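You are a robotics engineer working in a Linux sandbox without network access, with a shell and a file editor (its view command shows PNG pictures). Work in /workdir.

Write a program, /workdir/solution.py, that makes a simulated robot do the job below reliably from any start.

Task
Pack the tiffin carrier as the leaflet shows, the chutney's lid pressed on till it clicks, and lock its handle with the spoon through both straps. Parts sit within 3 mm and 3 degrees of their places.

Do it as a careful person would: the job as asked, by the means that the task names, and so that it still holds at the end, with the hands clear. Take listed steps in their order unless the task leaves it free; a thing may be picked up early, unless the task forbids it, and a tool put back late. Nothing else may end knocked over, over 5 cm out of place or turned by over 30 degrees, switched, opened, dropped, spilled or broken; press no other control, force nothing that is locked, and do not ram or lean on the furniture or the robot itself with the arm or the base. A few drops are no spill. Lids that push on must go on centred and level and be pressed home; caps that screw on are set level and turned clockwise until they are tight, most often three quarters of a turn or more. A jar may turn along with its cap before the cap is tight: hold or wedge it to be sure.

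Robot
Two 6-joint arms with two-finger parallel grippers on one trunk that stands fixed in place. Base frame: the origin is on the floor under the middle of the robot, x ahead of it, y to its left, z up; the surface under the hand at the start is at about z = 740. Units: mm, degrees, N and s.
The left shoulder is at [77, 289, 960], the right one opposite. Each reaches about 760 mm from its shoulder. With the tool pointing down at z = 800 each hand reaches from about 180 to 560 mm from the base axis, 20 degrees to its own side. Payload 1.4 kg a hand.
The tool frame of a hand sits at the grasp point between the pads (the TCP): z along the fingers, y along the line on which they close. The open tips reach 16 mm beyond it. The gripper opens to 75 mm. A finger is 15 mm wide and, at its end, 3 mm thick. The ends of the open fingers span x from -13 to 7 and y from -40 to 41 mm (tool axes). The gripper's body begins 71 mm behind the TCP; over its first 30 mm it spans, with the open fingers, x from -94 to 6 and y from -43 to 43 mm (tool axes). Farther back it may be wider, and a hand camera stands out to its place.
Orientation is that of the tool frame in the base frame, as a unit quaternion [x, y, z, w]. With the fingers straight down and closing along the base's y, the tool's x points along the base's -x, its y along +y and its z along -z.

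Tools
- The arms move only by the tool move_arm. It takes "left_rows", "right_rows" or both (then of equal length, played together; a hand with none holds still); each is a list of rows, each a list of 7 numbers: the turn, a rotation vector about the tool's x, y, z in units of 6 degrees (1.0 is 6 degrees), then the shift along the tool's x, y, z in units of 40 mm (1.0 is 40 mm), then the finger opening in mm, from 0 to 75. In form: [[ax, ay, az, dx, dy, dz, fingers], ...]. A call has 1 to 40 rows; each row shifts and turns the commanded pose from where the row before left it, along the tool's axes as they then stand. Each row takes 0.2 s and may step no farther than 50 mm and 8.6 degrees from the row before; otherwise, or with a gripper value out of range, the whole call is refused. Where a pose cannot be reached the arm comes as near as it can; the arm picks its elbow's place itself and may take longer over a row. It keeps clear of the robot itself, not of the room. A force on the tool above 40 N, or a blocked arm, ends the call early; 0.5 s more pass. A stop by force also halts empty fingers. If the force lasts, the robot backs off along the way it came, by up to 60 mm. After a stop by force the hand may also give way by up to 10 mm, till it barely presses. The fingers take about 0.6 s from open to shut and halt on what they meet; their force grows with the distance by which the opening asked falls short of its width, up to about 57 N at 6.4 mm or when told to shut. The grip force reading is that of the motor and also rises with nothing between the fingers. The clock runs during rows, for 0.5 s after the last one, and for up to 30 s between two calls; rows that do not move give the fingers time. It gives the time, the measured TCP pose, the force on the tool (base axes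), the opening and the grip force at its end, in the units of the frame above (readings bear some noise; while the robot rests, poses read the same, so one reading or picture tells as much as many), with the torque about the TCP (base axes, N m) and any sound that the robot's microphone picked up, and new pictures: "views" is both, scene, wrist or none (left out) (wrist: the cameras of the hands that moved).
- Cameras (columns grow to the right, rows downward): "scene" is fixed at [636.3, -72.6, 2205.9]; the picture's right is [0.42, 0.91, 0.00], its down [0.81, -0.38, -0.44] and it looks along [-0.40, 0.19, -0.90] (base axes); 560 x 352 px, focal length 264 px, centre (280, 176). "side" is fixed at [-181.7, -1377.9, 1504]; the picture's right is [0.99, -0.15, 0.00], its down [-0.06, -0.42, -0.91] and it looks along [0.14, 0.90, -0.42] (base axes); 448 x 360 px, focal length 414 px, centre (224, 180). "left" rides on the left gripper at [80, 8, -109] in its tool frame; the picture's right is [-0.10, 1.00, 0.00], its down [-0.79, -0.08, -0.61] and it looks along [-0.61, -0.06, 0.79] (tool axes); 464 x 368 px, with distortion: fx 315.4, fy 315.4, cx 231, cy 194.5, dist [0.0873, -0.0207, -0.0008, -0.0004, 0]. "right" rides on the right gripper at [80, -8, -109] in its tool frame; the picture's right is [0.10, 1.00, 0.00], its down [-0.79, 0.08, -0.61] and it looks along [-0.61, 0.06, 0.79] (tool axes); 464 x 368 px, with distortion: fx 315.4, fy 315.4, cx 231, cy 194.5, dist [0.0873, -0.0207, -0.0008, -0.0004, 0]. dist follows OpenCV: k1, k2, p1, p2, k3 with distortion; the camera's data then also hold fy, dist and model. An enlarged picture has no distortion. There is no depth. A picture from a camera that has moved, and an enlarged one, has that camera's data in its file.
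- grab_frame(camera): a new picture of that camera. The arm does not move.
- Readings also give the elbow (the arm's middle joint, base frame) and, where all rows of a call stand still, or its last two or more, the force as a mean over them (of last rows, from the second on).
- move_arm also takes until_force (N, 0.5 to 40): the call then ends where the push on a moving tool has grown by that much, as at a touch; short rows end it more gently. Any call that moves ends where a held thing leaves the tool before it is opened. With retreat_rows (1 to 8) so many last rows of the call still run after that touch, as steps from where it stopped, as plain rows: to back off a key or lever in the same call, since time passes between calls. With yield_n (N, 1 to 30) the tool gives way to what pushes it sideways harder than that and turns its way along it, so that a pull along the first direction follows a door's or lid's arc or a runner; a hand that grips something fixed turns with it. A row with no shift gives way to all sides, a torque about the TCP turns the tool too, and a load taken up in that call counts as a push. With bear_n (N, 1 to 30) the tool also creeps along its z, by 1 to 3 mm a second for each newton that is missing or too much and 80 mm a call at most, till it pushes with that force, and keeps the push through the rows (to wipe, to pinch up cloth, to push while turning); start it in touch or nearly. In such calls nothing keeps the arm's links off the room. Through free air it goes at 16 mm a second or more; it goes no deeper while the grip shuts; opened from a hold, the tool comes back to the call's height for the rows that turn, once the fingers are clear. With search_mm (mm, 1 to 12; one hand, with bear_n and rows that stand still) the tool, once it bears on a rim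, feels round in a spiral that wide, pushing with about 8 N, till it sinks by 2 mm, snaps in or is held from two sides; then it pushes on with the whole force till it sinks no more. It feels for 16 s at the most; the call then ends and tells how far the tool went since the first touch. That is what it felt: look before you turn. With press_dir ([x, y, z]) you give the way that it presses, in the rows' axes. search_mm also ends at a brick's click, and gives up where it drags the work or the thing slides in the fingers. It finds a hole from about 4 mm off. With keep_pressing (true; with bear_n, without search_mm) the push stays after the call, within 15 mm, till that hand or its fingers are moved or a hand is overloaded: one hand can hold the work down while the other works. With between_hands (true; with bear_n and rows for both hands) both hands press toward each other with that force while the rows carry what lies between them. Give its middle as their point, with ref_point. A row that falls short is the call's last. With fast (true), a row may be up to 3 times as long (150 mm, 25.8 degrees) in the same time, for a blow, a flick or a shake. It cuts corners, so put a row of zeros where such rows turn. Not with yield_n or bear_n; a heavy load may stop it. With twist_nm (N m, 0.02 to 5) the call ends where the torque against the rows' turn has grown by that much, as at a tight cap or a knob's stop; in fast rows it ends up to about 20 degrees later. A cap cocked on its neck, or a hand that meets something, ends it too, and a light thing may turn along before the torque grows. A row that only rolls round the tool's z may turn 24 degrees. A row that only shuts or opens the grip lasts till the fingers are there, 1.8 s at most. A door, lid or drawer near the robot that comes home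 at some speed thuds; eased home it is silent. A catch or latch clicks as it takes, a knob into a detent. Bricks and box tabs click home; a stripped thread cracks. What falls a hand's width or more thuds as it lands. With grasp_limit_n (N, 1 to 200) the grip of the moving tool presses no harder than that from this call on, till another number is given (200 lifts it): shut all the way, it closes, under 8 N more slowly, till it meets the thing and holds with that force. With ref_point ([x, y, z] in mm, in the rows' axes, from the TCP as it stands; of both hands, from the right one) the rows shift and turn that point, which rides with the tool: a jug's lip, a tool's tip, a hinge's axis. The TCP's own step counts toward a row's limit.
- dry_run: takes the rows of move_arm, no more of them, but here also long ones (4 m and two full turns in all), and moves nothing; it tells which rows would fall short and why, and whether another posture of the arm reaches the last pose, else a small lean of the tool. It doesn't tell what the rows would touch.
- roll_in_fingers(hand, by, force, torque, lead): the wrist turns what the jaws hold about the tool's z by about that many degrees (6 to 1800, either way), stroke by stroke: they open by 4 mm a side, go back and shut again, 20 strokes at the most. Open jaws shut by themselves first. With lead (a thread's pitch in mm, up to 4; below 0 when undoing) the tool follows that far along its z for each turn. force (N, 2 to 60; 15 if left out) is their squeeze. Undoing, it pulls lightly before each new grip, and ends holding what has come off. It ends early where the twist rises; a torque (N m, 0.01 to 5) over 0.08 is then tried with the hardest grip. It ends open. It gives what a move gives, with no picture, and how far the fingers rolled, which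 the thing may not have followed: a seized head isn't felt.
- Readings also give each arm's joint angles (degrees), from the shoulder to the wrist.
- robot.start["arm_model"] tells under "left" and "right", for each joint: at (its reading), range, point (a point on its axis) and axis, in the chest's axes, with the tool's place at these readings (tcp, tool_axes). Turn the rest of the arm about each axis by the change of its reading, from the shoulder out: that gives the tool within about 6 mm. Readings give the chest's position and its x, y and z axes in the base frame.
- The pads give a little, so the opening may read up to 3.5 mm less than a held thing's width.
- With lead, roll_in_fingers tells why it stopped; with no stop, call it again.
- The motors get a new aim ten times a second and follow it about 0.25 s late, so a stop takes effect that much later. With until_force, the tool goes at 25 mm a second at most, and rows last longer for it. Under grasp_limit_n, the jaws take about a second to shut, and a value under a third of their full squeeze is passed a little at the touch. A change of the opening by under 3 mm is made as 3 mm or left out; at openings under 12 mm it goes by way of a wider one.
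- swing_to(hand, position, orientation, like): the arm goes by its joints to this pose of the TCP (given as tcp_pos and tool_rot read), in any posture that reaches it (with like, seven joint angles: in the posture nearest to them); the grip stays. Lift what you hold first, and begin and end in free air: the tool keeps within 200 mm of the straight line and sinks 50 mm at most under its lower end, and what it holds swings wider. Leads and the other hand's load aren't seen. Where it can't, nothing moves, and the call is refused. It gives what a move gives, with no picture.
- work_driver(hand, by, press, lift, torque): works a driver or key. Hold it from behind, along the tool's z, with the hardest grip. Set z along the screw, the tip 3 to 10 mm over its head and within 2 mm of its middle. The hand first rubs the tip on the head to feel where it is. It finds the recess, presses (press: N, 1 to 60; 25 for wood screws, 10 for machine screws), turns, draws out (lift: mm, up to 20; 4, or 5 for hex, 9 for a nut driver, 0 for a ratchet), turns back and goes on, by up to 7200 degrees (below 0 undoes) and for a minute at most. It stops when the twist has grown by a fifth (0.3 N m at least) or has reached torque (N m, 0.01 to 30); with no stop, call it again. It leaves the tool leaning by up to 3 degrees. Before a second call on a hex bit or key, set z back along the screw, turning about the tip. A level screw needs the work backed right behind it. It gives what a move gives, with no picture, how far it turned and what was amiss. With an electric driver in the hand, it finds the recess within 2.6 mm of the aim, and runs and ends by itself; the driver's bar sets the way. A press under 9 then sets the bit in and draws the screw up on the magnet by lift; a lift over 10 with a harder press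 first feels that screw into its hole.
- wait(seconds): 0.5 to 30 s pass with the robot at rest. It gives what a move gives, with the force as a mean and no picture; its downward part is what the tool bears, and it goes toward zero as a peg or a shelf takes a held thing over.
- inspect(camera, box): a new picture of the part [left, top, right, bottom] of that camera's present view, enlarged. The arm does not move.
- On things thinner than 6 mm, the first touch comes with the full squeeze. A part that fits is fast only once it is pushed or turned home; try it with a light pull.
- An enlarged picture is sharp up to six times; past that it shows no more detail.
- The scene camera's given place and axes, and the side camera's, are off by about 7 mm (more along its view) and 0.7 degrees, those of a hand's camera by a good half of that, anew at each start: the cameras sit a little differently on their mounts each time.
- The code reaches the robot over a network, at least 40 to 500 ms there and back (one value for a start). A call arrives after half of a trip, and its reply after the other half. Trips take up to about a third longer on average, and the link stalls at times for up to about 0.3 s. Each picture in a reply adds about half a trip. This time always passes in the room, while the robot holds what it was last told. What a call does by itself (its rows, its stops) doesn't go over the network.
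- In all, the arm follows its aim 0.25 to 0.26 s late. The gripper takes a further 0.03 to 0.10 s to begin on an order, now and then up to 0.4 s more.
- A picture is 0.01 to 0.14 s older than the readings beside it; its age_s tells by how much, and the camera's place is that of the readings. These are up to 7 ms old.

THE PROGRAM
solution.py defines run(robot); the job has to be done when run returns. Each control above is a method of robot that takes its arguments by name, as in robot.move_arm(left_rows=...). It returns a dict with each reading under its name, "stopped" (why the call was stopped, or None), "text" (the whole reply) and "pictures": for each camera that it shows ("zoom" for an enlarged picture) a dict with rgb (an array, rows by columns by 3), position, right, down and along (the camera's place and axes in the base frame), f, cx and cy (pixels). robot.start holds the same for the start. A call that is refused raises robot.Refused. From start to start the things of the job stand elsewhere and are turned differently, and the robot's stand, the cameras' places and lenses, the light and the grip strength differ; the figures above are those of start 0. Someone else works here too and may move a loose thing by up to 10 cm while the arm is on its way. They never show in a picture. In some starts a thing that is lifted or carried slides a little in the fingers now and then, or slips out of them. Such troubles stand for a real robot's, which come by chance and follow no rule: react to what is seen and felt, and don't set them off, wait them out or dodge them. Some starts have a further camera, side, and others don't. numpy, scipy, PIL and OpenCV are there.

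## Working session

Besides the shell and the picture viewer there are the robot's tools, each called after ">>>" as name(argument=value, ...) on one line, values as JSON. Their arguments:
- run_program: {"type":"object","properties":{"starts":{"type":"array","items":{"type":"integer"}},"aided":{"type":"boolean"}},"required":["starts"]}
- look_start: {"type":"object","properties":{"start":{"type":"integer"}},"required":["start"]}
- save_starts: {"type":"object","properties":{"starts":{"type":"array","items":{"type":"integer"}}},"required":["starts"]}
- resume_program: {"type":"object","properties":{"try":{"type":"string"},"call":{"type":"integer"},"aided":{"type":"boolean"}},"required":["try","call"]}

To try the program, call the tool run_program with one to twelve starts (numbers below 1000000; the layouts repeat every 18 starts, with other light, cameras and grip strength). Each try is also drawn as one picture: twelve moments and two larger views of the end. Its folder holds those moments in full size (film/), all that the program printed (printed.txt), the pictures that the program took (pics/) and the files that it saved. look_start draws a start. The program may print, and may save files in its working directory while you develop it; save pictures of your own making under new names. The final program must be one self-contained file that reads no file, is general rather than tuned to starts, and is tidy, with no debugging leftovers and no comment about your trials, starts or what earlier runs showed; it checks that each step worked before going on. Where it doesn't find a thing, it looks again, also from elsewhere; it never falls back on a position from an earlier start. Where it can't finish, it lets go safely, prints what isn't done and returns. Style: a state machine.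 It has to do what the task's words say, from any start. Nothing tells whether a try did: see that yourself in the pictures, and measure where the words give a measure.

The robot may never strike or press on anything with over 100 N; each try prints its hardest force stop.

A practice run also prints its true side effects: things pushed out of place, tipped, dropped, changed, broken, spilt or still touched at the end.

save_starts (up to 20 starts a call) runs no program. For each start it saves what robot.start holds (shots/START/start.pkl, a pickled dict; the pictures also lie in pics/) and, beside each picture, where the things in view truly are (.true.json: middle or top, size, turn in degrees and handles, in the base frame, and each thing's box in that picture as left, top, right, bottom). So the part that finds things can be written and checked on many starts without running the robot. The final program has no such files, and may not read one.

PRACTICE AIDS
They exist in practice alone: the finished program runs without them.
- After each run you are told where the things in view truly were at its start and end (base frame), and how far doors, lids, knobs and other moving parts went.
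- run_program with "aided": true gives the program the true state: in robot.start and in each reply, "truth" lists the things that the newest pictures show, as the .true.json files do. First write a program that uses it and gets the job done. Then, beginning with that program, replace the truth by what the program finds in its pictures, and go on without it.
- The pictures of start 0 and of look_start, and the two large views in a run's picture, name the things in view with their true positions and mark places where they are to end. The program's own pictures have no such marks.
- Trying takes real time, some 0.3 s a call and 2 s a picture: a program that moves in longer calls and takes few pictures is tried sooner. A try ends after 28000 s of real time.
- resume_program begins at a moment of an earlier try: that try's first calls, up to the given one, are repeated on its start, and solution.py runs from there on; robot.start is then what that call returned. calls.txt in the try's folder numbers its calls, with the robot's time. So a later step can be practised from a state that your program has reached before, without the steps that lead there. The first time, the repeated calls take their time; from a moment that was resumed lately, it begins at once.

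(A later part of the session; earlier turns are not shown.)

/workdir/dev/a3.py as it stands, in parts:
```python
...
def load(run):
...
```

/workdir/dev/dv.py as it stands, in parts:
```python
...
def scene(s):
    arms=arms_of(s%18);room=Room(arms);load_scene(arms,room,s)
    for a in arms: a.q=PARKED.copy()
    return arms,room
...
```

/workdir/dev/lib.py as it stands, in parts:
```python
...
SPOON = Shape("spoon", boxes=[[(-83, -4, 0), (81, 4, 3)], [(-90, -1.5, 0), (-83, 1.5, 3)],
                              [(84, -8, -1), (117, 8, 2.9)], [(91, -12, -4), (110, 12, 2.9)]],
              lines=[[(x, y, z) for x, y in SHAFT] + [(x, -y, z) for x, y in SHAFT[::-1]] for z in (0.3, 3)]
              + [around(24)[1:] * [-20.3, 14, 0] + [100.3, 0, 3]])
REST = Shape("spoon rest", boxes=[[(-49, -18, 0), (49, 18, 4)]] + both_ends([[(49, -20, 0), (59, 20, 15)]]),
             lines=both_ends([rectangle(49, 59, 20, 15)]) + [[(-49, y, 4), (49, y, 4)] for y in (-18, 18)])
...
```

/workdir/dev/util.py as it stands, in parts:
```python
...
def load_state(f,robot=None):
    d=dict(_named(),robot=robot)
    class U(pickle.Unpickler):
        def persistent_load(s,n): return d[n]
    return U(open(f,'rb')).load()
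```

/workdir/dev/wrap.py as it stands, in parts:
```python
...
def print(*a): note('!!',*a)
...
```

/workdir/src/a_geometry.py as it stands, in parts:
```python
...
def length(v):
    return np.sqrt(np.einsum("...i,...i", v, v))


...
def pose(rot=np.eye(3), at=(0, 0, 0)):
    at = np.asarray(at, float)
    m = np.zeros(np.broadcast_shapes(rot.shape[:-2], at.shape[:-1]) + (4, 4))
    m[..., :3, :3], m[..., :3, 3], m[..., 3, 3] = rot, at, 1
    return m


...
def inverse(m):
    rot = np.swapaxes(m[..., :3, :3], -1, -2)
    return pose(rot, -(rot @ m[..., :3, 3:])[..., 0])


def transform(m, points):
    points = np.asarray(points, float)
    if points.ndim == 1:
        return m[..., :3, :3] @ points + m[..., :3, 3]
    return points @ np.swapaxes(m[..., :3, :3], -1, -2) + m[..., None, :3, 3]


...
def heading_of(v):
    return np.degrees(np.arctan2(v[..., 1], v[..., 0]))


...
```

```bash
cd /workdir && ls -la runs/041_start2[19] | grep -v state; awk '$1>=1148 && $1<=1280' runs/041_start21/trace.txt | grep -vE " F[0-9]+ (tin|paddu|frame)" | cut -c1-150 | head -50; echo; awk '$1>=1000 && $1<=1120' runs/041_start29/trace.txt | cut -c1-150 | head -50
```

```text
runs/041_start21:
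total 325000
drwxr-xr-x  2 agent agent   12288 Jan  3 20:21 .
drwxr-xr-x 57 agent agent    4096 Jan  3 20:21 ..
-rw-r--r--  1 agent agent 2736549 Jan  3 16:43 calls.pkl
-rw-r--r--  1 agent agent   31996 Jan  1  1970 calls.txt
-rw-r--r--  1 agent agent 1550621 Jan  1  1970 film.png
-rw-r--r--  1 agent agent  271169 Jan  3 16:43 fits.pkl
-rw-r--r--  1 agent agent       0 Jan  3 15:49 printed.txt
-rw-r--r--  1 agent agent  122515 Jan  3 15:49 solution.py
-rw-r--r--  1 agent agent   63121 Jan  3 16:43 trace.txt

runs/041_start29:
total 306000
drwxr-xr-x  2 agent agent   12288 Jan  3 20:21 .
drwxr-xr-x 57 agent agent    4096 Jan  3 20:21 ..
-rw-r--r--  1 agent agent 3185401 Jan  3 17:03 calls.pkl
-rw-r--r--  1 agent agent   38924 Jan  1  1970 calls.txt
-rw-r--r--  1 agent agent 1591885 Jan  1  1970 film.png
-rw-r--r--  1 agent agent  356986 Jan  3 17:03 fits.pkl
-rw-r--r--  1 agent agent       0 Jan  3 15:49 printed.txt
-rw-r--r--  1 agent agent  122515 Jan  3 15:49 solution.py
-rw-r--r--  1 agent agent   79007 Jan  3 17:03 trace.txt
1149 F261 handle [243, 244] [481.1 -59.7 885.3] d [0.8 -0.1 0.4 -0.2 0.3 -0.2] sup 0.99 seen 1.40 [0.1 0.1 0.3 0.2 0.3 0.1]
1149 == PLACED [-0.8 1.2 0.4] t0.4 
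1149 -- choose 242
1151 !! Setback: the spoon is not where it was
1151 -- recover 243
1151 -- choose 243
1151 -- search 243
1157 F262 spoon [245, 247, 246] [658.3 -230.6 755.] d [0.4 2.3 0 0 0 -1.7] sup 0.92 seen 2.47 [0.2 0.3 0.3 0 0 0.1]
1157 F263 spoon [245, 247, 246] [665.1 -221.6 742.1] d [-4.7 2.3 0.1 0 0 0.8] sup 0.66 seen 2.02 [0.3 0.4 0.4 0 0 0.1]
1157 F264 spoon [245, 247, 246] [712.6 -138.5 744.] d [-2.3 1.4 2 0 0 -1.7] sup 0.82 seen 2.17 [0.3 0.5 0.4 0 0 0.2]
1157 F265 spoon [245, 247, 246] [827.8 -217.2 740.2] d [-1 0.7 -1.8 0 0 0.7] sup 0.55 seen 1.21 [0.8 0.7 0.7 0 0 0.3]
1157 F266 spoon [247, 245, 246] [816.9 -7.7 738.2] d [6.1 -2.8 -3.8 0 0 6.7] sup 0.63 seen 0.66 [0.8 1.3 0.7 0 0 0.5]
1157 F267 spoon [245, 246, 247] [821.8 -158.4 736.5] d [-4.1 2.5 -5.5 0 0 -1.6] sup 0.53 seen 1.23 [1 0.9 0.7 0 0 0.3]
1157 -- review 247
1214 F268 spoon rest [264, 271, 270, 266, 259, 273] [650.4 -239.4 740.9] d [0.2 0.1 -0.1 0 0 0.1] sup 0.93 seen 4.70 [0.7 0.4 0.8 0 0 0.5]
1214 F269 spoon [264, 271, 270, 266, 259, 273] [657.6 -230.1 754.9] d [-0.6 0.6 -0.1 0 0 -0.2] sup 1.00 seen 4.85 [0.6 0.6 0.8 0 0 0.2]
1214 -- choose 252
1214 !! Setback: the spoon is not where it was
1214 -- recover 252
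1214 -- choose 252
1214 -- search 252
1220 F270 spoon [274, 276, 275] [659 -230.9 754.4] d [-1.3 2.5 -0.6 0 0 1.1] sup 0.97 seen 2.46 [0.1 0.3 0.2 0 0 0.1]
1220 F271 spoon [274, 276, 275] [661.8 -227.2 750.8] d [-7.5 -5.9 8.8 0 0 1.1] sup 0.71 seen 2.34 [0.3 0.4 0.3 0 0 0.1]
1220 F272 spoon [274, 275, 276] [732.9 -253.6 753.2] d [0.6 -2.2 -1.8 0 0 2.3] sup 0.50 seen 1.79 [0.6 0.3 0.3 0 0 0.2]
1220 F273 spoon [274, 276, 275] [823.9 -149.4 737.7] d [-4.5 2.9 -4.3 0 0 5.2] sup 0.42 seen 0.98 [1.8 0.8 1 0 0 0.5]
1220 F274 spoon [274, 275, 276] [754.1 -255.2 739.4] d [0.7 -3.9 -2.6 0 0 -0.3] sup 0.54 seen 1.49 [1.4 0.2 0.3 0 0 0.3]
1220 F275 spoon [274, 275, 276] [816.1 -255.6 751.5] d [-0.2 -1.3 -3.5 0 0 2.5] sup 0.55 seen 1.56 [0.6 0.3 0.3 0 0 0.3]
1220 -- review 257
1274 F276 spoon rest [296, 295, 279, 280, 299, 298] [650.2 -239.7 740.3] d [-0.2 -0.3 -0.6 0 0 -0.1] sup 0.93 seen 4.42 [0.6 0.4 0.7 0 0 0.5]
1274 F277 spoon [296, 295, 299, 298, 297, 293] [659.3 -230.4 753.6] d [0.3 0.5 -0.8 0 0 -0.1] sup 1.00 seen 4.79 [0.5 0.7 0.7 0 0 0.2]
1274 -- choose 261
1274 !! Setback: the spoon is not where it was
1274 -- recover 261
1274 -- review 261

1000 F218 frame [201] [500.1 11.7 739.9] d [-0.6 0.4 0.7 0 0 0.] sup 0.94 seen 0.35 [0.1 0.3 0.5 0 0 0.1]
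1000 F219 frame [202] [500.6 11.8 739.9] d [0.5 0.1 0 0 0 0.1] sup 0.99 seen 0.32 [0.2 0.3 0.6 0 0 0.1]
1000 F220 frame [201, 202] [500.1 11.7 739.9] d [0 0 0 0 0 0.] sup 0.96 seen 0.69 [0.1 0.1 0 0 0 0.1]
1000 F221 handle [201, 202] [501.2 10.8 887.] d [-0.2 -0.4 1.1 -0.2 -0.2 0.1] sup 0.98 seen 1.43 [0.1 0.1 0.2 0.3 0.2 0.1]
1000 == PLACED [0.6 1.4 1.1] t0.3 
1000 -- choose 209
1002 == MOVE 16 spoon r 89,5,-20 73,5,-20 m-1.3 
1003 fingers r (44,) 43.9 0.1
1005 F222 spoon [203] [648.1 -153.1 754.9] d [0.4 0.7 -0.5 0 0 -0.] sup 1.00 seen 0.80 [0.1 0.3 0.5 0 0 0.1]
1007 settle r [635.2 -258.1 796.2] [0.9 0.1 0.3 -0.1 -0.2 -0.2] F [0.6 -0.5 2.1]
1008 F223 spoon [204] [647.9 -154.8 754.7] d [-0.2 -1.7 -0.2 0 0 0.1] sup 0.99 seen 0.79 [0.1 0.3 0.4 0 0 0.1]
1013 settle r [639.1 -258.1 781.7] [-1.2 0 -0.5 -0.3 0 0.1] F [-4.8 -1.5 0.1]
1016 settle r [642.2 -258.2 766.8] [0.5 0.4 0.7 -0.1 -0.1 0.] F [7 0.1 -0.5]
1016 settle r [642.2 -258.2 766.8] [0.5 0.4 0.7 -0.1 -0.1 0.] F [7 0.1 -0.5]
1017 fingers r (19, 200) 19.1 0.0
1018 fingers r (44,) 43.9 0.1
1018 !! Setback: the spoon is not where it was
1018 -- recover 209
1019 settle r [637.4 -259.1 788.3] [-0.9 0.8 -2.6 -0.1 0.2 -0.] F [6.8 0.9 -1.4]
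1021 settle r [632.3 -260.4 809.1] [1.3 -0.5 1.2 0.1 -0.3 0.1] F [1.9 -1 -2.1]
1023 settle r [627.1 -261.7 830.] [-1.6 -0.2 -1.8 0 0.4 0.1] F [-5.8 -0.8 -0.6]
1024 fingers r (75,) 74.9 0.0
1024 -- choose 209
1024 -- search 209
1030 F224 spoon [206, 205, 207] [761.7 -35 742.9] d [0.1 3.1 0.9 0 0 -0.7] sup 0.28 seen 0.96 [1.1 0.7 0.7 0 0 0.6]
1030 F225 spoon [206, 207, 205] [809.2 -174.6 753.2] d [-0.5 1.5 -1.8 0 0 -6.1] sup 0.35 seen 0.78 [1.3 1.3 1 0 0 0.3]
1030 F226 spoon [206, 205, 207] [744.7 -36.5 755.9] d [1.1 1.6 0.9 0 0 -0.4] sup 0.31 seen 0.97 [1 0.6 0.6 0 0 0.5]
1030 F227 spoon [206, 205, 207] [717.4 -138.5 744.2] d [-2.2 4.6 2.2 0 0 1.4] sup 0.70 seen 2.11 [0.5 0.7 0.6 0 0 0.2]
1030 F228 spoon [206, 205, 207] [854.3 -66.5 744.8] d [5.7 -1.4 2.8 0 0 0.7] sup 0.49 seen 0.79 [0.6 0.7 0.6 0 0 0.5]
1030 F229 spoon [206, 205, 207] [836.4 -64.8 754.7] d [2.8 0.2 -0.3 0 0 -2.6] sup 0.42 seen 0.83 [0.6 0.8 0.4 0 0 0.5]
1090 F230 spoon [235, 234, 236] [756.1 591.5 885.5] d [1.7 0.8 -4.4 0 0 1.2] sup 0.60 seen 1.49 [0.3 0.7 0.4 0 0 0.2]
1090 F231 spoon [235, 234, 236] [763.1 666 886.4] d [5.7 -2.6 -3.5 0 0 0.1] sup 0.66 seen 1.13 [0.3 0.5 0.3 0 0 0.2]
1090 F232 spoon [235, 234, 236] [754.4 623.5 887.9] d [-2.9 -0.1 -2 0 0 -0.3] sup 0.67 seen 1.47 [0.3 0.6 0.3 0 0 0.2]
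1090 F233 spoon [235, 234, 236] [820.8 607.9 753.9] d [-5.6 2.3 -1.1 0 0 3.1] sup 0.53 seen 2.54 [0.6 1.1 0.6 0 0 0.2]
1090 F234 spoon [235, 234, 236] [827.4 652.1 749.6] d [-1.9 1.5 -5.4 0 0 4.2] sup 0.65 seen 2.47 [0.6 0.8 0.6 0 0 0.2]
1090 F235 spoon [235, 234, 236] [830.6 648.1 888.2] d [-4.8 3.5 -1.6 0 0 1.8] sup 0.49 seen 1.37 [0.5 0.5 0.5 0 0 0.2]
1097 F236 spoon [239, 238, 237] [711.9 621.1 890.8] d [-0.3 -1.7 0.9 0 0 -3.7] sup 0.38 seen 1.88 [0.8 0.2 0.4 0 0 0.2]
1097 F237 spoon [237, 238, 239] [706.6 436.6 892.9] d [-2.6 -0.1 3.1 0 0 1.5] sup 0.36 seen 0.87 [0.7 0.9 0.7 0 0 0.2]
1097 F238 spoon [239, 238, 237] [822 612.2 887.8] d [-1.2 -1.5 -2.1 0 0 0.6] sup 0.41 seen 1.55 [0.7 0.3 0.5 0 0 0.3]
1097 F239 spoon [239, 238, 237] [801.5 601.5 892.6] d [5.2 -3.2 2.8 0 0 -5.8] sup 0.49 seen 1.24 [0.8 0.8 0.7 0 0 0.3]
1097 F240 spoon [239, 237, 238] [826.3 612.3 753.5] d [3 1.6 -1.5 0 0 4.7] sup 0.67 seen 2.52 [0.6 0.7 0.7 0 0 0.2]
1097 F241 spoon [239, 237, 238] [835.6 600.1 742.] d [0.4 -1.7 0 0 0 0.8] sup 0.66 seen 2.38 [0.7 0.7 0.8 0 0 0.2]
1103 F242 spoon [240, 241, 242] [763 116.8 745.2] d [-2.6 -0.6 3.2 0 0 -1.2] sup 0.78 seen 2.51 [0.3 0.4 0.3 0 0 0.2]
1103 F243 spoon [240, 241, 242] [756.4 89.2 745.7] d [-6.2 -4.2 3.7 0 0 2.3] sup 0.77 seen 2.50 [0.3 0.5 0.3 0 0 0.2]
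1103 F244 spoon [241, 240, 242] [745.9 17.8 742.7] d [-1.7 2.4 0.7 0 0 1.] sup 0.73 seen 2.13 [0.3 0.6 0.3 0 0 0.2]
1103 F245 spoon [241, 240, 242] [751.5 31.1 750.2] d [6.9 0.7 -4.8 0 0 1.5] sup 0.67 seen 2.29 [0.3 0.6 0.3 0 0 0.2]
1103 F246 spoon [240, 241, 242] [761.7 94.8 752.2] d [5.1 -1.6 -2.8 0 0 1.9] sup 0.68 seen 2.51 [0.3 0.6 0.3 0 0 0.2]
1103 F247 spoon [240, 241, 242] [755.7 121.3 755.8] d [-3.9 0.9 0.8 0 0 -1.2] sup 0.66 seen 2.51 [0.3 0.6 0.3 0 0 0.2]
1109 F248 spoon [244, 245, 243] [776 -51.7 890.2] d [2.5 -0.6 0.3 0 0 1.] sup 0.57 seen 0.44 [0.4 0.4 0.8 0 0 0.1]
1109 F249 spoon [244, 245, 243] [819.4 -25.3 761.8] d [6.9 -4.2 6.8 0 0 0.5] sup 0.57 seen 1.52 [0.6 0.4 0.3 0 0 0.3]
```

View /workdir/runs/041_start29/film.png

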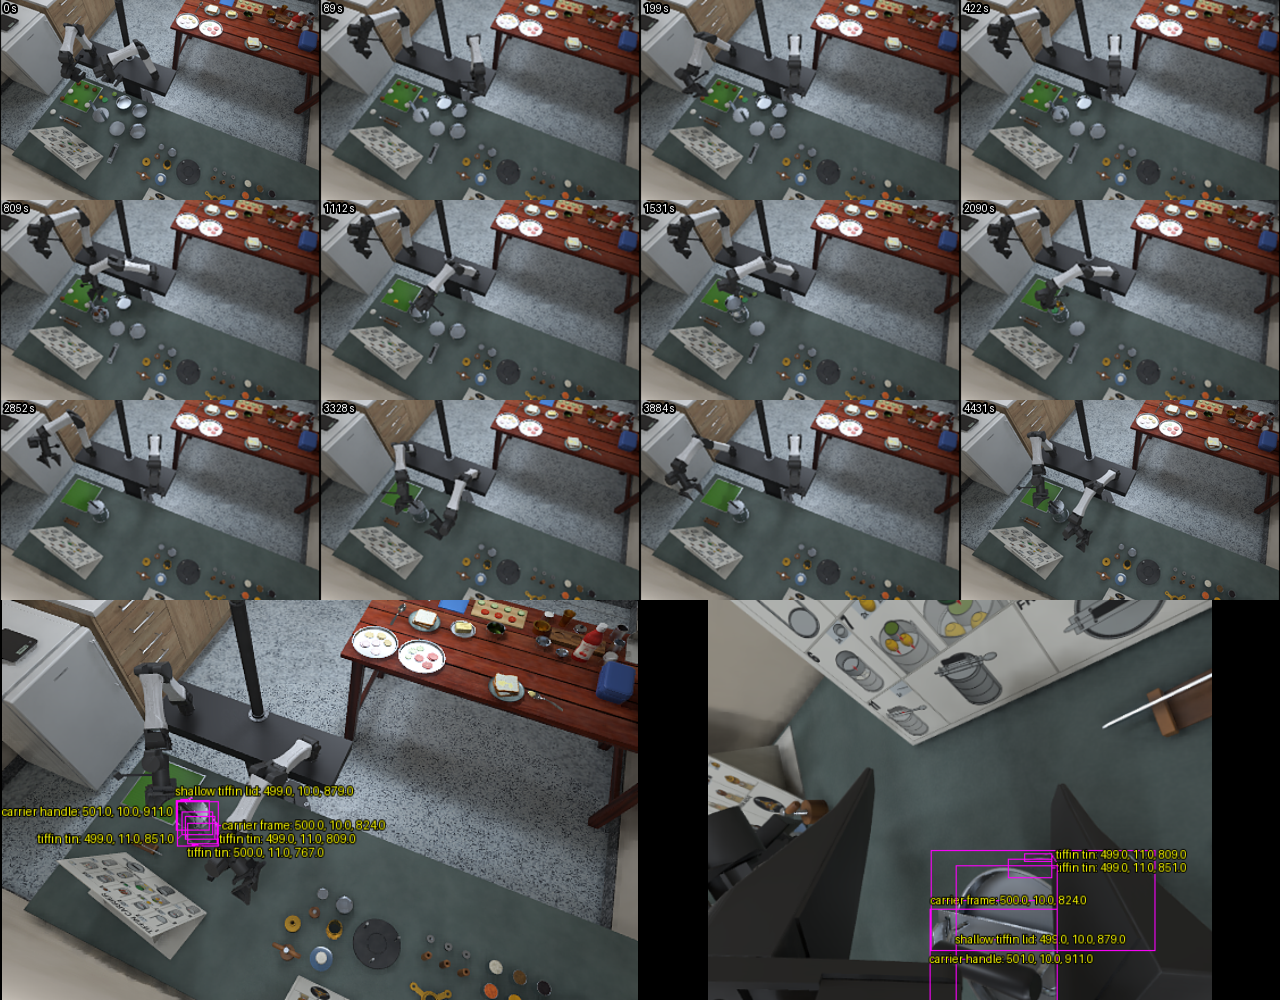

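```bash
cd /workdir/dev && export OMP_NUM_THREADS=1 OPENBLAS_NUM_THREADS=1; cat > t35.py <<'EOF'
from dv import *
def first(run,name='choose'):
    return load_state(sorted(glob.glob(f'/workdir/runs/{run}/state*{name}*'))[0])[0]
S={}
for r in ['039_start1','039_start2','039_start5','039_start6','041_start21','041_start22','041_start29']: S[r[9:]]=first(r).room
for s in(0,3,4,7,8,11,13,17): S['s%d'%s]=scene(s)[1]
for k,room in S.items():
    sp=[t for t in room.things if t.shape is SPOON][0];re=[t for t in room.things if t.shape is REST]
    b=transform(sp.pose,[100.5,0,2]);tip=transform(sp.pose,[-90,0,0])
    print(k,sp.pose[:3,3].round(),round(heading_of(sp.pose[:3,0])),'bowl',b[:2].round(),'reach bowl',[int(length((b-a.chain.points[0])[:2])) for a in room.arms],'mid',[int(length((sp.pose[:3,3]-a.chain.points[0])[:2])) for a in room.arms],'rest',re and transform(inverse(sp.pose),re[0].pose[:3,3]).round(),'frame',room.frame.pose[:2,3].round(),round(heading_of(room.frame.pose[:3,0])))
EOF
python3 t35.py; cat ../src/b_shapes.py | sed -n 1,131p | grep -n "def \|class " ; grep -n "def hand_rotation" -A8 ../src/a_geometry.py
```

```text
1 [ 564. -148.  756.] -97 bowl [ 551. -248.] reach bowl [736, 494] mid [674, 525] rest [ 10.  -1. -15.] frame [402.  57.] -94
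2 [ 553. -272.  755.] -88 bowl [ 555. -373.] reach bowl [835, 500] mid [755, 493] rest [ 10.  -2. -14.] frame [417. -36.] -81
5 [ 578. -177.  755.] -97 bowl [ 567. -277.] reach bowl [767, 507] mid [704, 532] rest [  9.  -1. -15.] frame [443. -72.] -77
6 [ 491. -150.  755.] -90 bowl [ 492. -251.] reach bowl [699, 434] mid [623, 456] rest [ 10.  -0. -15.] frame [458.  52.] -71
21 [ 658. -230.  755.] -89 bowl [ 660. -330.] reach bowl [870, 600] mid [798, 602] rest [ 10.  -8. -14.] frame [477. -59.] -101
22 [ 597. -129.  755.] -97 bowl [ 584. -229.] reach bowl [744, 529] mid [687, 563] rest [ 10.  -1. -14.] frame [464.  67.] -92
29 [ 648. -154.  755.] -91 bowl [ 646. -254.] reach bowl [806, 587] mid [742, 605] rest [ 11.  -2. -15.] frame [499.  12.] -108
s0 [573. -63. 755.] -90 bowl [ 572. -163.] reach bowl [690, 530] mid [627, 564] rest [ 10.  -1. -14.] frame [401.  46.] 103
s3 [ 658. -231.  755.] -89 bowl [ 658. -332.] reach bowl [870, 599] mid [799, 601] rest [ 11.  -7. -14.] frame [479. -60.] 79
s4 [ 600. -129.  755.] -97 bowl [ 587. -229.] reach bowl [746, 532] mid [689, 566] rest [ 10.  -8. -13.] frame [467.  67.] 88
s7 [517. -30. 755.] -95 bowl [ 508. -130.] reach bowl [620, 479] mid [563, 531] rest [ 10.  -1. -14.] frame [486. 159.] 11
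s8 [617. -59. 755.] -106 bowl [ 590. -156.] reach bowl [699, 549] mid [663, 607] rest [ 10.  -1. -15.] frame [455.  83.] 87
s11 [ 648. -155.  755.] -91 bowl [ 646. -255.] reach bowl [807, 587] mid [743, 605] rest [ 11.  -1. -14.] frame [500.  11.] 72
s13 [571. -87. 756.] -73 bowl [ 600. -183.] reach bowl [724, 552] mid [640, 553] rest [ 10.  -0. -15.] frame [446. 114.] 69
s17 [ 567. -119.  756.] -101 bowl [ 548. -217.] reach bowl [710, 494] mid [657, 538] rest [ 10.  -0. -15.] frame [419.  84.] 86
5:def around(count):
10:def along(a, b, spacing):
15:def beyond(*excess):
20:class Shape:
25:    def __init__(self, name, rings=(), boxes=(), rods=(), balls=(), circles=(), lines=(), spacing=4, soft=False):
48:    def distance(self, points):
66:    def outline(self, eye):
85:def both_ends(items):
90:class Thing:
93:    def __init__(self, shape, at):
97:    def middle(self):
101:    def skin(self):
104:    def distance(self, points):
108:def gap_to(things, points, most):
120:def in_sight(things, points, eye):
111:def hand_rotation(heading, pitch=0.0, roll=0.0):
112-    """A hand whose camera faces the heading, its fingers leaning that way by the pitch."""
113-    return turn(EZ, heading) @ turn(EX, roll) @ turn(-EY, pitch) @ FINGERS_DOWN
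114-
115-
116-def thinned(points, most):
117-    return points[::len(points) // most + 1]
118-
119-
```

```bash
cd /workdir && awk '$1>=296 && $1<=345 || $1>=511 && $1<=524' runs/041_start21/trace.txt | cut -c1-140 | grep -v -- "-- " | head -70
```

```text
296 fingers l (75,) 75.0 0.0
300 F38 tin [80] [479.8 -61.9 742.4] d [0.8 -1.4 -1 0 0 -0.] sup 0.96 seen 0.72 [0.2 0.1 0.3 0 0 0.]
300 F39 tin [81] [480.2 -60.2 741.8] d [0.4 1.8 -0.6 0 0 -0.] sup 0.91 seen 0.67 [0.2 0.2 0.3 0 0 0.]
300 F40 paddu [80, 81] [496.2 -90.5 746.2] d [-1.1 -2.1 -1.2 0 0 -0.] sup 0.97 seen 1.80 [0.2 0.1 0.2 0 0 0.]
300 F41 paddu [80, 81] [461.7 -33.6 746.4] d [0.8 0.2 -1.1 0 0 0.] sup 1.00 seen 1.56 [0.1 0.1 0.2 0 0 0.]
300 F42 paddu [80, 81] [453.3 -80.3 746.3] d [-0.1 0.2 -1.4 0 0 0.] sup 1.00 seen 1.34 [0.1 0.1 0.2 0 0 0.]
300 !! OFF [2.2 -1 -1.2] t0.0 [3]
302 == NUDGE 4 paddu l -31,45,-5 -31,45,-5 m0.0 
303 fingers l (42,) 42.0 0.1
306 F43 paddu [82] [497.3 -90.8 745.9] d [1.1 -0.3 -0.3 0 0 -0.] sup 0.98 seen 0.81 [0.6 0.4 0.4 0 0 0.]
308 settle l [489.3 -85.2 797.1] [-0.2 0.4 -1.1 0.3 0 0.4] F [-2.7 1.8 0.1]
309 F44 paddu [83] [496.7 -91.7 746.9] d [0.2 -1.4 0.5 0 0 -0.] sup 0.93 seen 0.67 [0.7 0.5 0.3 0 0 0.]
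311 settle l [489 -85.5 782.] [-0.1 0.1 -0.5 0 -0.1 0.1] F [0.1 -0.3 1.2]
316 settle l [488.9 -86.3 767.9] [0.7 -0.4 0.8 -0.2 0 -0.1] F [2.3 -1.7 -0.1]
317 settle l [488.9 -86.3 767.9] [0.3 0 0.4 0 0.1 -0.] F [1.2 0.1 0.1]
318 fingers l (31, 3) 31.3 6.7
319 fingers l (42,) 42.2 0.1
319 !! Setback: the paddu is not where it was
320 settle l [489.1 -86.3 795.7] [0.2 -0.4 -0.9 0 0.1 -0.] F [-0.6 0.8 -2.3]
321 settle l [488.9 -86.3 822.9] [0.5 -0.9 0.2 -0.1 0 -0.] F [0.3 -0.1 -1.7]
323 fingers l (75,) 75.0 0.1
329 F45 paddu [84, 85, 86] [494.7 -90.2 748.1] d [-8.7 -3.1 0.7 0 0 -0.] sup 0.99 seen 1.50 [0.2 0.2 0.2 0 0 0.]
329 F46 paddu [84, 85, 86] [502.9 -95.8 738.] d [-3.5 -2.8 -4 0 0 0.] sup 0.85 seen 1.27 [0.2 0.2 0.3 0 0 0.]
331 == NUDGE 4 paddu l -30,25,-10 -30,25,-10 m0.0 
332 fingers l (42,) 42.0 0.0
335 F47 paddu [87] [494.7 -90.3 747.1] d [0 -0.1 -0.9 0 0 -0.] sup 0.98 seen 0.92 [0.4 0.3 0.5 0 0 0.]
338 settle l [490.3 -85.9 800.3] [-1.1 0.1 0.1 0.2 0.1 -0.1] F [-0.7 0 -1.2]
339 F48 paddu [88] [494.6 -90.4 747.3] d [-0.1 -0.1 0.2 0 0 -0.] sup 0.89 seen 0.89 [0.4 0.4 0.4 0 0 0.]
344 settle l [489.7 -85.9 785.5] [3.2 -3.6 9.6 -1 -1 -0.1] F [4.3 -2.9 5.4]
344 !! Setback: the paddu is not where it was
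511 == MOVE 5 tin l 50,30,0 -71,30,0 m-0.5 
512 fingers l (24,) 23.7 0.0
514 F94 tin [135] [328.2 255.1 740.1] d [5.7 -5.8 -0.5 0 0 -0.] sup 0.46 seen 0.67 [0.3 0.4 0.3 0 0 0.]
514 F95 tin [135] [331.9 258.4 738.] d [9.4 -2.5 -2.6 0 0 0.] sup 0.46 seen 0.67 [0.2 0.5 0.3 0 0 0.]
514 !! Setback: the tin is not where it was
515 settle l [348.8 201.1 844.9] [-0.2 -0.4 -0.6 0 -0.1 0.1] F [3.4 -1.2 -0.5]
516 fingers l (75,) 74.6 0.0
522 F96 tin [136, 137, 138] [361.9 332.1 739.2] d [4.9 2.2 -2.8 0 0 0.] sup 0.96 seen 2.17 [0.2 0.2 0.2 0 0 0.]
522 F97 tin [137, 136, 138] [331.5 352.8 781.1] d [-1.5 -4.1 -3.7 0 0 -0.] sup 0.36 seen 1.50 [0.4 0.3 0.3 0 0 0.]
522 F98 tin [137, 136, 138] [312.6 366.5 778.2] d [3.6 9.6 -6.6 0 0 -0.] sup 0.37 seen 1.72 [0.4 0.3 0.3 0 0 0.]
522 F99 tin [138, 136, 137] [216.2 271.4 745.8] d [0.2 1.5 3.8 0 0 0.] sup 0.50 seen 1.56 [0.3 0.3 0.3 0 0 0.]
524 == MOVE 5 tin l -30,30,0 -71,30,0 m-0.5 
```

```bash
cd /workdir/dev && export OMP_NUM_THREADS=1 OPENBLAS_NUM_THREADS=1; python3 acc.py 041 | cut -c1-200 | sed 's/ \+/ /g; s/\[ /[/g'
```

```text
21 2 paddu r -11 4 -10 w34.5 41.5 g [-0.9 +0.1 +11.2] set [+0.0 -0.2 +7.8] open [-0.2 -0.1 -0.1] res [+0.1 -0.7] rest [+0.3 -0.4] hand [+0.4 -0.4] 
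21 1 paddu r 134 25 -10 w32.6 41.7 g [+0.1 +0.2 +10.7] set [+0.2 +0.1 +6.9] open [+0.1 +0.0 +0.5] res [-0.9 +1.3] rest [-1.1 +1.2] hand [+1.6 -0.0] 
21 4 paddu l -31 45 -5 w32.1 42.1 g [-3.7 +0.3 +11.2] set [-0.2 +0.1 +7.7] open [+0.0 +0.0 -0.0] res [-1.4 -1.9] rest [-1.1 -2.1] hand [+0.1 -2.4] 
21 4 paddu r 100 5 0 w33.0 41.9 g [-0.9 +0.0 +14.9] set [+1.7 +0.4 +2.0] open [-0.6 -0.1 +0.1] res [+0.1 -1.1] rest [-0.9 -1.4] hand [-1.2 +1.2] again
21 3 paddu r 24 25 10 w32.0 42.0 g [-2.7 -1.2 +12.7] set [-0.3 -0.1 +6.1] open [-0.0 -0.0 -0.1] res [-1.9 -0.1] rest [-1.6 +0.0] hand [-1.4 +0.7] 
21 3 paddu r -6 25 10 w32.2 42.2 g [-0.8 -0.2 +11.3] set [-1.4 +0.8 +1.3] open [-0.6 -0.4 -0.2] res [-0.2 +0.4] rest [+1.8 +0.0] hand [+1.8 +0.2] again
21 7 idli r 64 10 4 w43.4 48.4 g [-1.0 -0.0 +11.4] set [+0.0 -0.2 +7.3] open [-1.0 -0.5 -0.7] res [-0.7 +1.2] rest [+0.3 +1.8] hand [+1.8 +0.5] 
21 6 idli r -41 -5 8 w42.4 48.4 g [-2.2 -0.0 +10.9] set [-0.4 +0.2 +7.9] open [+0.1 +0.1 +0.7] res [-0.3 -0.3] rest [-0.0 -0.6] hand [+0.4 -0.4] 
21 8 idli r -11 40 0 w42.2 48.2 g [-3.4 -1.5 +13.5] set [-0.1 -0.0 +2.6] open [-0.0 -0.1 -0.3] res [+0.1 +0.8] rest [+0.3 +0.9] hand [+0.1 +0.9] 
21 10 chutn r -11 20 0 w43.2 51.2 g [-0.8 -0.1 +12.3] set [+0.2 +0.6 -0.3] open [-0.4 -0.3 -0.0] res [+0.8 +0.8] rest [+1.0 +0.6] hand [+0.9 +0.8] 
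21 12 laddu r 20 10 -10 w31.7 36.7 g [-2.1 +0.1 +10.9] set [+0.5 +0.2 +2.9] open [-0.1 -0.0 -0.1] res [+0.3 +1.0] rest [-0.1 +0.9] hand [+0.2 +0.8] 
21 11 laddu r 114 40 -4 w31.7 36.7 g [-1.6 -0.0 +10.1] set [-0.0 -0.3 +2.6] open [-0.1 -0.1 -0.1] res [+0.3 -2.5] rest [+0.5 -2.1] hand [-2.2 +0.4] 
21 11 laddu r -26 -1 10 w31.6 36.7 g [-2.4 -0.2 +11.0] set [+0.7 -1.6 +4.3] open [-0.1 -0.1 +0.2] res [+0.4 +0.1] rest [-0.2 +1.8] hand [-1.0 +1.5] again
22 2 paddu l 28 -20 -5 w32.8 41.8 g [-1.4 +0.0 +9.2] set [+0.2 +0.4 +7.0] open [+0.1 -0.0 -0.1] res [-0.5 +2.3] rest [-0.7 +2.0] hand [+0.3 +2.1] 
22 2 paddu l 18 -10 -5 w36.4 42.1 g [-2.0 +0.1 +12.7] set [+1.5 +1.7 +2.0] open [+0.0 -0.0 +0.0] res [+0.1 +0.3] rest [-1.4 -1.3] hand [-1.7 -0.8] again
22 1 paddu r 137 25 -10 w35.6 41.8 g [-2.9 -1.1 +11.3] set [+0.4 -0.2 +5.6] open [+0.0 +0.0 +0.0] res [-0.8 -1.6] rest [-1.2 -1.4] hand [-0.1 +1.8] 
22 1 paddu l -32 15 5 w32.4 42.5 g [+0.1 -0.3 +14.8] set [+0.5 +1.3 +1.3] open [+0.0 +0.1 -0.2] res [+1.0 +1.9] rest [+0.5 +0.5] hand [+0.2 +0.7] again
22 1 paddu l -13 -1 10 w34.9 41.8 g [-2.3 -0.7 +15.2] set [+0.3 +0.2 +2.2] open [-1.9 +1.2 -1.3] res [+0.4 +1.4] rest [+2.0 -0.0] hand [+1.9 +0.4] again
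22 4 paddu l -37 25 -10 w36.4 41.4 g [-3.1 +0.3 +10.7] set [-0.2 +0.2 +4.9] open [-0.3 +0.1 -0.1] res [-1.8 +0.1] rest [-1.3 -0.2] hand [-0.9 -1.0] 
22 4 paddu l -37 25 -10 w36.4 42.1 g [-0.5 +0.7 +13.8] set [+0.4 +0.7 +2.0] open [-0.2 +0.1 -0.3] res [+0.0 -0.2] rest [-0.1 -1.0] hand [+0.5 -0.8] again
22 3 paddu r 33 26 10 w34.9 41.8 g [-2.6 -1.1 +11.2] set [+2.9 +2.8 +11.2] open [+1.6 +1.4 +3.9] res [+3.5 +3.2] rest [-1.0 -1.0] hand [-1.4 -0.2] 
22 3 paddu r 23 45 5 w36.4 42.5 g [+2.4 -0.3 +13.8] set [-0.1 +0.4 -0.7] open [+0.2 +0.2 +0.2] res [+0.0 +0.5] rest [-0.1 -0.2] hand [-0.1 -0.1] again
22 4 paddu l -37 25 -10 w32.8 41.8 g [-0.0 +0.7 +14.1] set [+0.2 -1.2 +0.9] open [-0.3 +0.2 -0.4] res [-0.3 -0.6] rest [-0.2 +0.4] hand [-0.4 +0.2] again
22 7 idli l 71 10 4 w41.4 48.2 g [-1.5 -0.0 +10.6] set [-0.2 -0.1 +7.7] open [+0.2 -0.2 +0.2] res [+1.3 +1.0] rest [+1.3 +1.3] hand [+1.6 -0.8] 
22 7 idli l 71 10 4 w41.8 47.9 g [-0.1 -0.3 +14.2] set [+0.1 -0.2 +2.4] open [-0.2 +0.1 +0.1] res [-0.7 +0.7] rest [-0.6 +0.7] hand [+0.5 +0.8] again
22 6 idli l -84 5 -4 w43.6 47.5 g [-2.8 +0.0 +10.2] set [+0.2 -0.4 +8.5] open [-0.1 +0.1 +0.0] res [+1.3 -1.0] rest [+1.2 -0.7] hand [+0.8 +1.1] 
22 6 idli l -84 4 -5 w44.3 48.2 g [-2.6 +0.1 +12.2] set [-0.1 +0.4 +2.4] open [-0.3 +0.1 +1.0] res [-0.4 -0.1] rest [-0.0 -0.6] hand [+0.6 -0.1] again
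22 8 idli l -4 40 0 w41.8 47.9 g [-0.9 +0.5 +13.3] set [+0.5 -0.1 +1.8] open [+0.2 +0.3 -0.0] res [+0.6 +0.6] rest [-0.0 +0.5] hand [-0.1 +0.5] 
22 10 chutn r 1 44 0 w43.2 51.1 g [-0.7 -0.4 +11.6] set [+0.4 -0.7 -0.2] open [+0.5 +0.0 +0.8] res [-0.2 +0.0] rest [-1.1 +0.7] hand [-1.0 +0.7] 
22 12 laddu l -129 40 5 w31.7 36.4 g [-1.2 -2.6 +11.1] set [+0.2 +0.1 +2.1] open [+0.1 -0.0 +0.2] res [-0.0 -0.9] rest [-0.3 -1.0] hand [+0.9 +0.4] 
22 11 laddu r 121 40 -10 w32.0 36.7 g [-2.1 -0.0 +10.5] set [-0.1 -0.6 +2.6] open [-0.0 -0.0 -0.0] res [-1.1 -0.2] rest [-0.9 +0.4] hand [+0.9 +0.6] 
29 2 paddu l -3 0 -15 w33.1 42.1 g [-0.8 +0.1 +11.4] set [-0.5 -0.1 +1.5] open [+1.2 -0.7 +2.5] res [+0.9 +0.1] rest [+0.2 +0.9] hand [+0.2 +0.9] 
29 1 paddu r 122 25 -10 w33.1 42.1 g [-2.3 -0.2 +10.0] set [-0.0 +0.2 +5.6] open [-0.4 -0.2 -0.1] res [-0.2 +0.3] rest [+0.2 +0.3] hand [+0.2 -0.3] 
29 4 paddu l -48 25 -10 w34.9 41.8 g [-0.6 -0.4 +11.1] set [-0.0 -0.1 +4.2] open [-0.0 -0.0 -0.5] res [+0.5 -1.1] rest [+0.5 -1.0] hand [+1.1 -0.3] 
29 3 paddu r 17 25 10 w33.8 42.1 g [-4.0 -0.1 +14.8] set [-0.3 -0.1 +8.0] open [+0.0 -0.0 -0.0] res [-1.3 +0.1] rest [-1.0 +0.2] hand [-0.8 +0.5] 
29 7 idli l -97 35 0 w43.2 48.2 g [-3.7 -0.7 +12.7] set [+0.0 -0.2 +6.8] open [-0.0 +0.0 -0.1] res [+0.6 -0.1] rest [+0.6 +0.1] hand [-0.1 +0.6] 
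29 6 idli r 63 40 0 w42.5 48.2 g [-1.9 -1.5 +12.9] set [+0.4 +0.3 +8.1] open [-0.1 -0.1 -0.2] res [-0.2 +0.7] rest [-0.5 +0.5] hand [+0.2 +0.7] 
29 8 idli r -17 40 0 w41.8 47.9 g [-2.8 -1.7 +14.0] set [+0.4 -0.0 +2.5] open [-0.1 -0.1 -0.8] res [-0.4 +2.4] rest [-0.7 +2.5] hand [-1.4 +2.1] 
29 8 idli l -18 30 -1 w41.8 47.9 g [-0.1 -0.0 +14.7] set [+0.1 +1.2 +1.5] open [-0.4 +0.3 -0.3] res [+0.8 -0.2] rest [+1.1 -1.7] hand [+1.6 -1.3] again
29 10 chutn l -17 26 0 w43.2 51.1 g [-0.7 -0.2 +11.4] set [+0.8 -0.4 -0.6] open [-0.1 -0.4 +0.1] res [+0.5 -0.3] rest [-0.3 +0.5] hand [-0.4 +0.4] 
29 12 laddu l 18 5 -10 w32.0 36.7 g [-0.9 +0.1 +11.8] set [-0.3 -0.1 +2.6] open [-0.3 +0.2 -0.2] res [-4.2 -3.4] rest [-3.6 -3.4] hand [-4.5 -2.1] 
29 12 laddu l 18 5 -10 w31.7 36.7 g [-1.5 +0.2 +11.3] set [-0.9 +0.3 +2.7] open [+0.0 -0.0 +0.3] res [+0.7 +0.7] rest [+1.5 +0.5] hand [+1.6 -0.0] again
29 11 laddu r 103 40 -5 w31.3 36.4 g [-0.0 +0.8 +9.5] set [-0.5 +0.0 +1.5] open [-0.2 -0.1 -0.0] res [-1.3 +0.8] rest [-0.5 +0.9] hand [+1.0 +0.3] 
[+0.2 +0.1 -0.1 +0.0 -0.1 +0.2 -0.2 -0.0 +0.1 +0.3] [+0.7 +0.7 +0.5 +0.3 +1.1 +1.2 +1.0 +1.2 +1.2 +0.9]
```

```bash
cd /workdir && for k in "(31, 3)" "(37, 3)" "(25, 2)"; do echo "$k"; grep -hF "$k" runs/0{39,40,41}*/trace.txt | awk '{print $(NF-1)":"$NF}' | sort -n | tr '\n' ' '; echo; done; echo open; grep -h "fingers" runs/041*/trace.txt | grep -E "\((42|48|36.5|51|56|46),\)" | awk '{print $NF}' | sort -n | uniq -c | tr '\n' ' '; cd dev;  cat > t36.py <<'EOF'
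import pickle,sys
c=pickle.load(open('/workdir/runs/041_start21/calls.pkl','rb'))
for a,b,s in((172,200,'r'),(216,245,'r'),(262,272,'l'),(452,482,'r')):
    print(' '.join('%s:%s'%(r[s+'_gripper_width'],r[s+'_finger_force']) for n,k,r in c[a:b] if n=='move_arm' and s+'_rows' in k))
EOF
python3 t36.py
```

```text
(31, 3)
31.3:6.7 32.1:5.5 32.8:10.5 32.8:6.7 33.0:5.1 33.1:11.6 33.4:7.5 33.8:8.0 33.8:8.5 34.1:8.8 34.8:4.1 34.9:3.6 35.0:6.0 35.3:1.4 35.3:5.8 35.3:6.0 35.3:6.2 35.6:11.9 35.6:2.2 35.6:6.7 36.0:2.5 36.4:1.5 36.4:1.7 36.4:1.8 36.4:1.8 36.4:2.5 
(37, 3)
41.4:6.0 41.8:3.8 41.8:4.0 41.8:4.1 41.8:4.4 41.8:5.2 42.1:6.2 42.2:5.3 42.2:5.9 42.5:5.3 43.2:1.9 43.4:2.4 43.6:3.0 43.6:3.2 43.7:3.7 43.7:4.0 44.3:2.5 
(25, 2)
30.7:5.4 30.8:4.6 31.0:5.2 31.1:11.6 31.2:3.7 31.3:6.1 31.3:6.4 31.3:6.8 31.6:4.8 31.6:5.6 31.7:4.7 31.7:5.6 32.0:3.8 32.0:4.5 
open
     41 0.0      44 0.1       7 0.2 
```

```bash
cd /workdir/dev;  cat > t36.py <<'EOF'
import pickle,sys
for run in sys.argv[1:]:
    c=pickle.load(open(f'/workdir/runs/{run}/calls.pkl','rb'));line=[]
    for n,k,r in c:
        if n!='move_arm': continue
        s='left' if 'left_rows' in k else 'right';o=k[s+'_rows'][-1][-1]
        if o in(31,25): line.append('%s:%s'%(r[s+'_gripper_width'],r[s+'_finger_force']))
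        elif line and 'grasp_limit_n' in k: print(' '.join(line[:9]));line=[]
EOF
python3 t36.py 041_start22 041_start29
```

```text
36.4:1.5 32.8:6.1 32.8:5.5 32.8:5.7 32.8:6.1 32.8:6.1 32.8:5.5 32.8:5.8 32.8:5.9
36.4:1.8 36.4:1.7 36.4:1.7 36.4:1.6 36.4:1.3 36.4:2.2
36.0:2.5 35.6:2.2 35.6:2.4 35.6:2.2 35.6:1.7 35.6:2.4 35.6:2.1 35.6:2.6 35.6:2.0
32.8:10.5 32.4:5.4 32.4:5.5
34.9:3.6 34.9:3.5 34.9:3.9 34.9:3.6 34.9:3.7 34.9:3.4
36.4:1.8 36.4:1.8 36.4:2.6 36.4:2.4 36.4:1.6 36.4:1.7 36.4:1.9 36.4:2.4 36.4:2.3
36.4:2.5 36.4:2.2 36.4:2.4 36.4:1.8 36.4:2.4 36.4:1.8 36.4:2.5
35.3:6.0 34.9:4.4 34.9:3.9 34.9:4.1 34.9:4.1 34.9:3.8 34.9:3.0 34.9:4.3 34.9:4.6
36.4:1.7 36.4:2.2 36.4:2.3 36.4:2.4 36.4:1.9 36.4:2.3 36.4:2.2 36.4:2.1 36.4:2.1
32.8:6.7 32.8:6.6 32.8:6.6
31.3:6.4 31.7:5.6 31.7:5.6 31.7:5.8 31.7:5.5 31.7:5.9 31.7:5.7 31.7:5.4 31.7:5.3
32.0:3.8 32.0:4.2 32.0:4.2 32.0:4.5 32.0:3.8 32.0:3.8 32.0:4.0 32.0:3.9 32.0:3.6
35.6:11.9 33.1:4.5 33.1:4.7 33.1:4.9 33.1:5.0 33.1:4.6 33.1:4.6 33.1:4.6 33.1:4.6
33.8:8.0 33.1:4.5 33.1:5.2 33.1:4.6 33.1:4.2 33.1:4.3 33.1:4.5 33.1:4.1 33.1:5.2
33.8:8.5 33.1:5.1 33.1:5.1 33.1:4.5 33.1:4.9 33.1:4.6 33.1:4.8 33.1:4.6 33.1:4.8
35.6:6.7 34.9:3.4 34.9:3.7 34.9:3.1 34.9:3.7 34.9:3.4 34.9:3.8 34.9:3.2 34.9:3.7
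35.6:2.2 35.6:2.7 35.6:2.3 35.6:1.9 33.8:2.6 33.8:2.6 33.8:3.0 33.8:2.9 33.8:2.5
32.0:4.5 32.0:4.7 32.0:4.6 32.0:4.2 32.0:4.7 32.0:5.3 32.0:5.2 32.0:4.8 32.0:5.2
31.7:4.7 31.7:3.9 31.7:4.3 31.7:4.2 31.7:4.2 31.7:4.9 31.7:4.5 31.7:4.2 31.7:4.1
31.3:6.8 31.3:6.3 31.3:6.0 31.3:6.3 31.3:5.7 31.3:6.2 31.3:5.7 31.3:6.0 31.3:6.7
```

```bash
cd /workdir/dev;  cat > t36.py <<'EOF'
import pickle,sys
for run in sys.argv[1:]:
    c=pickle.load(open(f'/workdir/runs/{run}/calls.pkl','rb'));line=[]
    for i,(n,k,r) in enumerate(c):
        if n!='move_arm': continue
        s='left' if 'left_rows' in k else 'right';o=k[s+'_rows'][-1][-1]
        if 'grasp_limit_n' in k: line=[str(o)]
        line.append('%s:%s z%d'%(r[s+'_gripper_width'],r[s+'_finger_force'],r[s+'_tcp_pos'][2]))
        if r['stopped']: print(run,i,' | '.join(line[:1]+line[1:][-5:]),r['stopped'][:60],'next',c[i+1][2][s+'_gripper_width'])
EOF
python3 t36.py 039_start1 039_start2 039_start5 039_start6 041_start21
```

```text
039_start1 396 31.0 | 36.3:1.4 z831 | 36.3:2.1 z831 | 36.3:1.7 z813 | 36.3:2.6 z799 | 31.0:1.3 z788 stopped in row 6 (right hand): the held thing left the tool; next 31.0
039_start2 869 37.0 | 44.5:1.7 z820 | 36.5:0.1 z846 stopped in row 8 (left hand): the held thing left the tool;  next 36.5
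039_start6 554 31.0 | 35.6:1.5 z835 | 35.6:1.9 z833 | 35.6:1.8 z830 | 35.6:0.6 z830 | 31.0:0.0 z811 stopped in row 6 (right hand): the held thing left the tool; next 31.0
041_start21 270 31.0 | 33.1:11.6 z763 | 32.1:4.9 z763 stopped in row 2 (left hand): the held thing left the tool;  next 32.1
```

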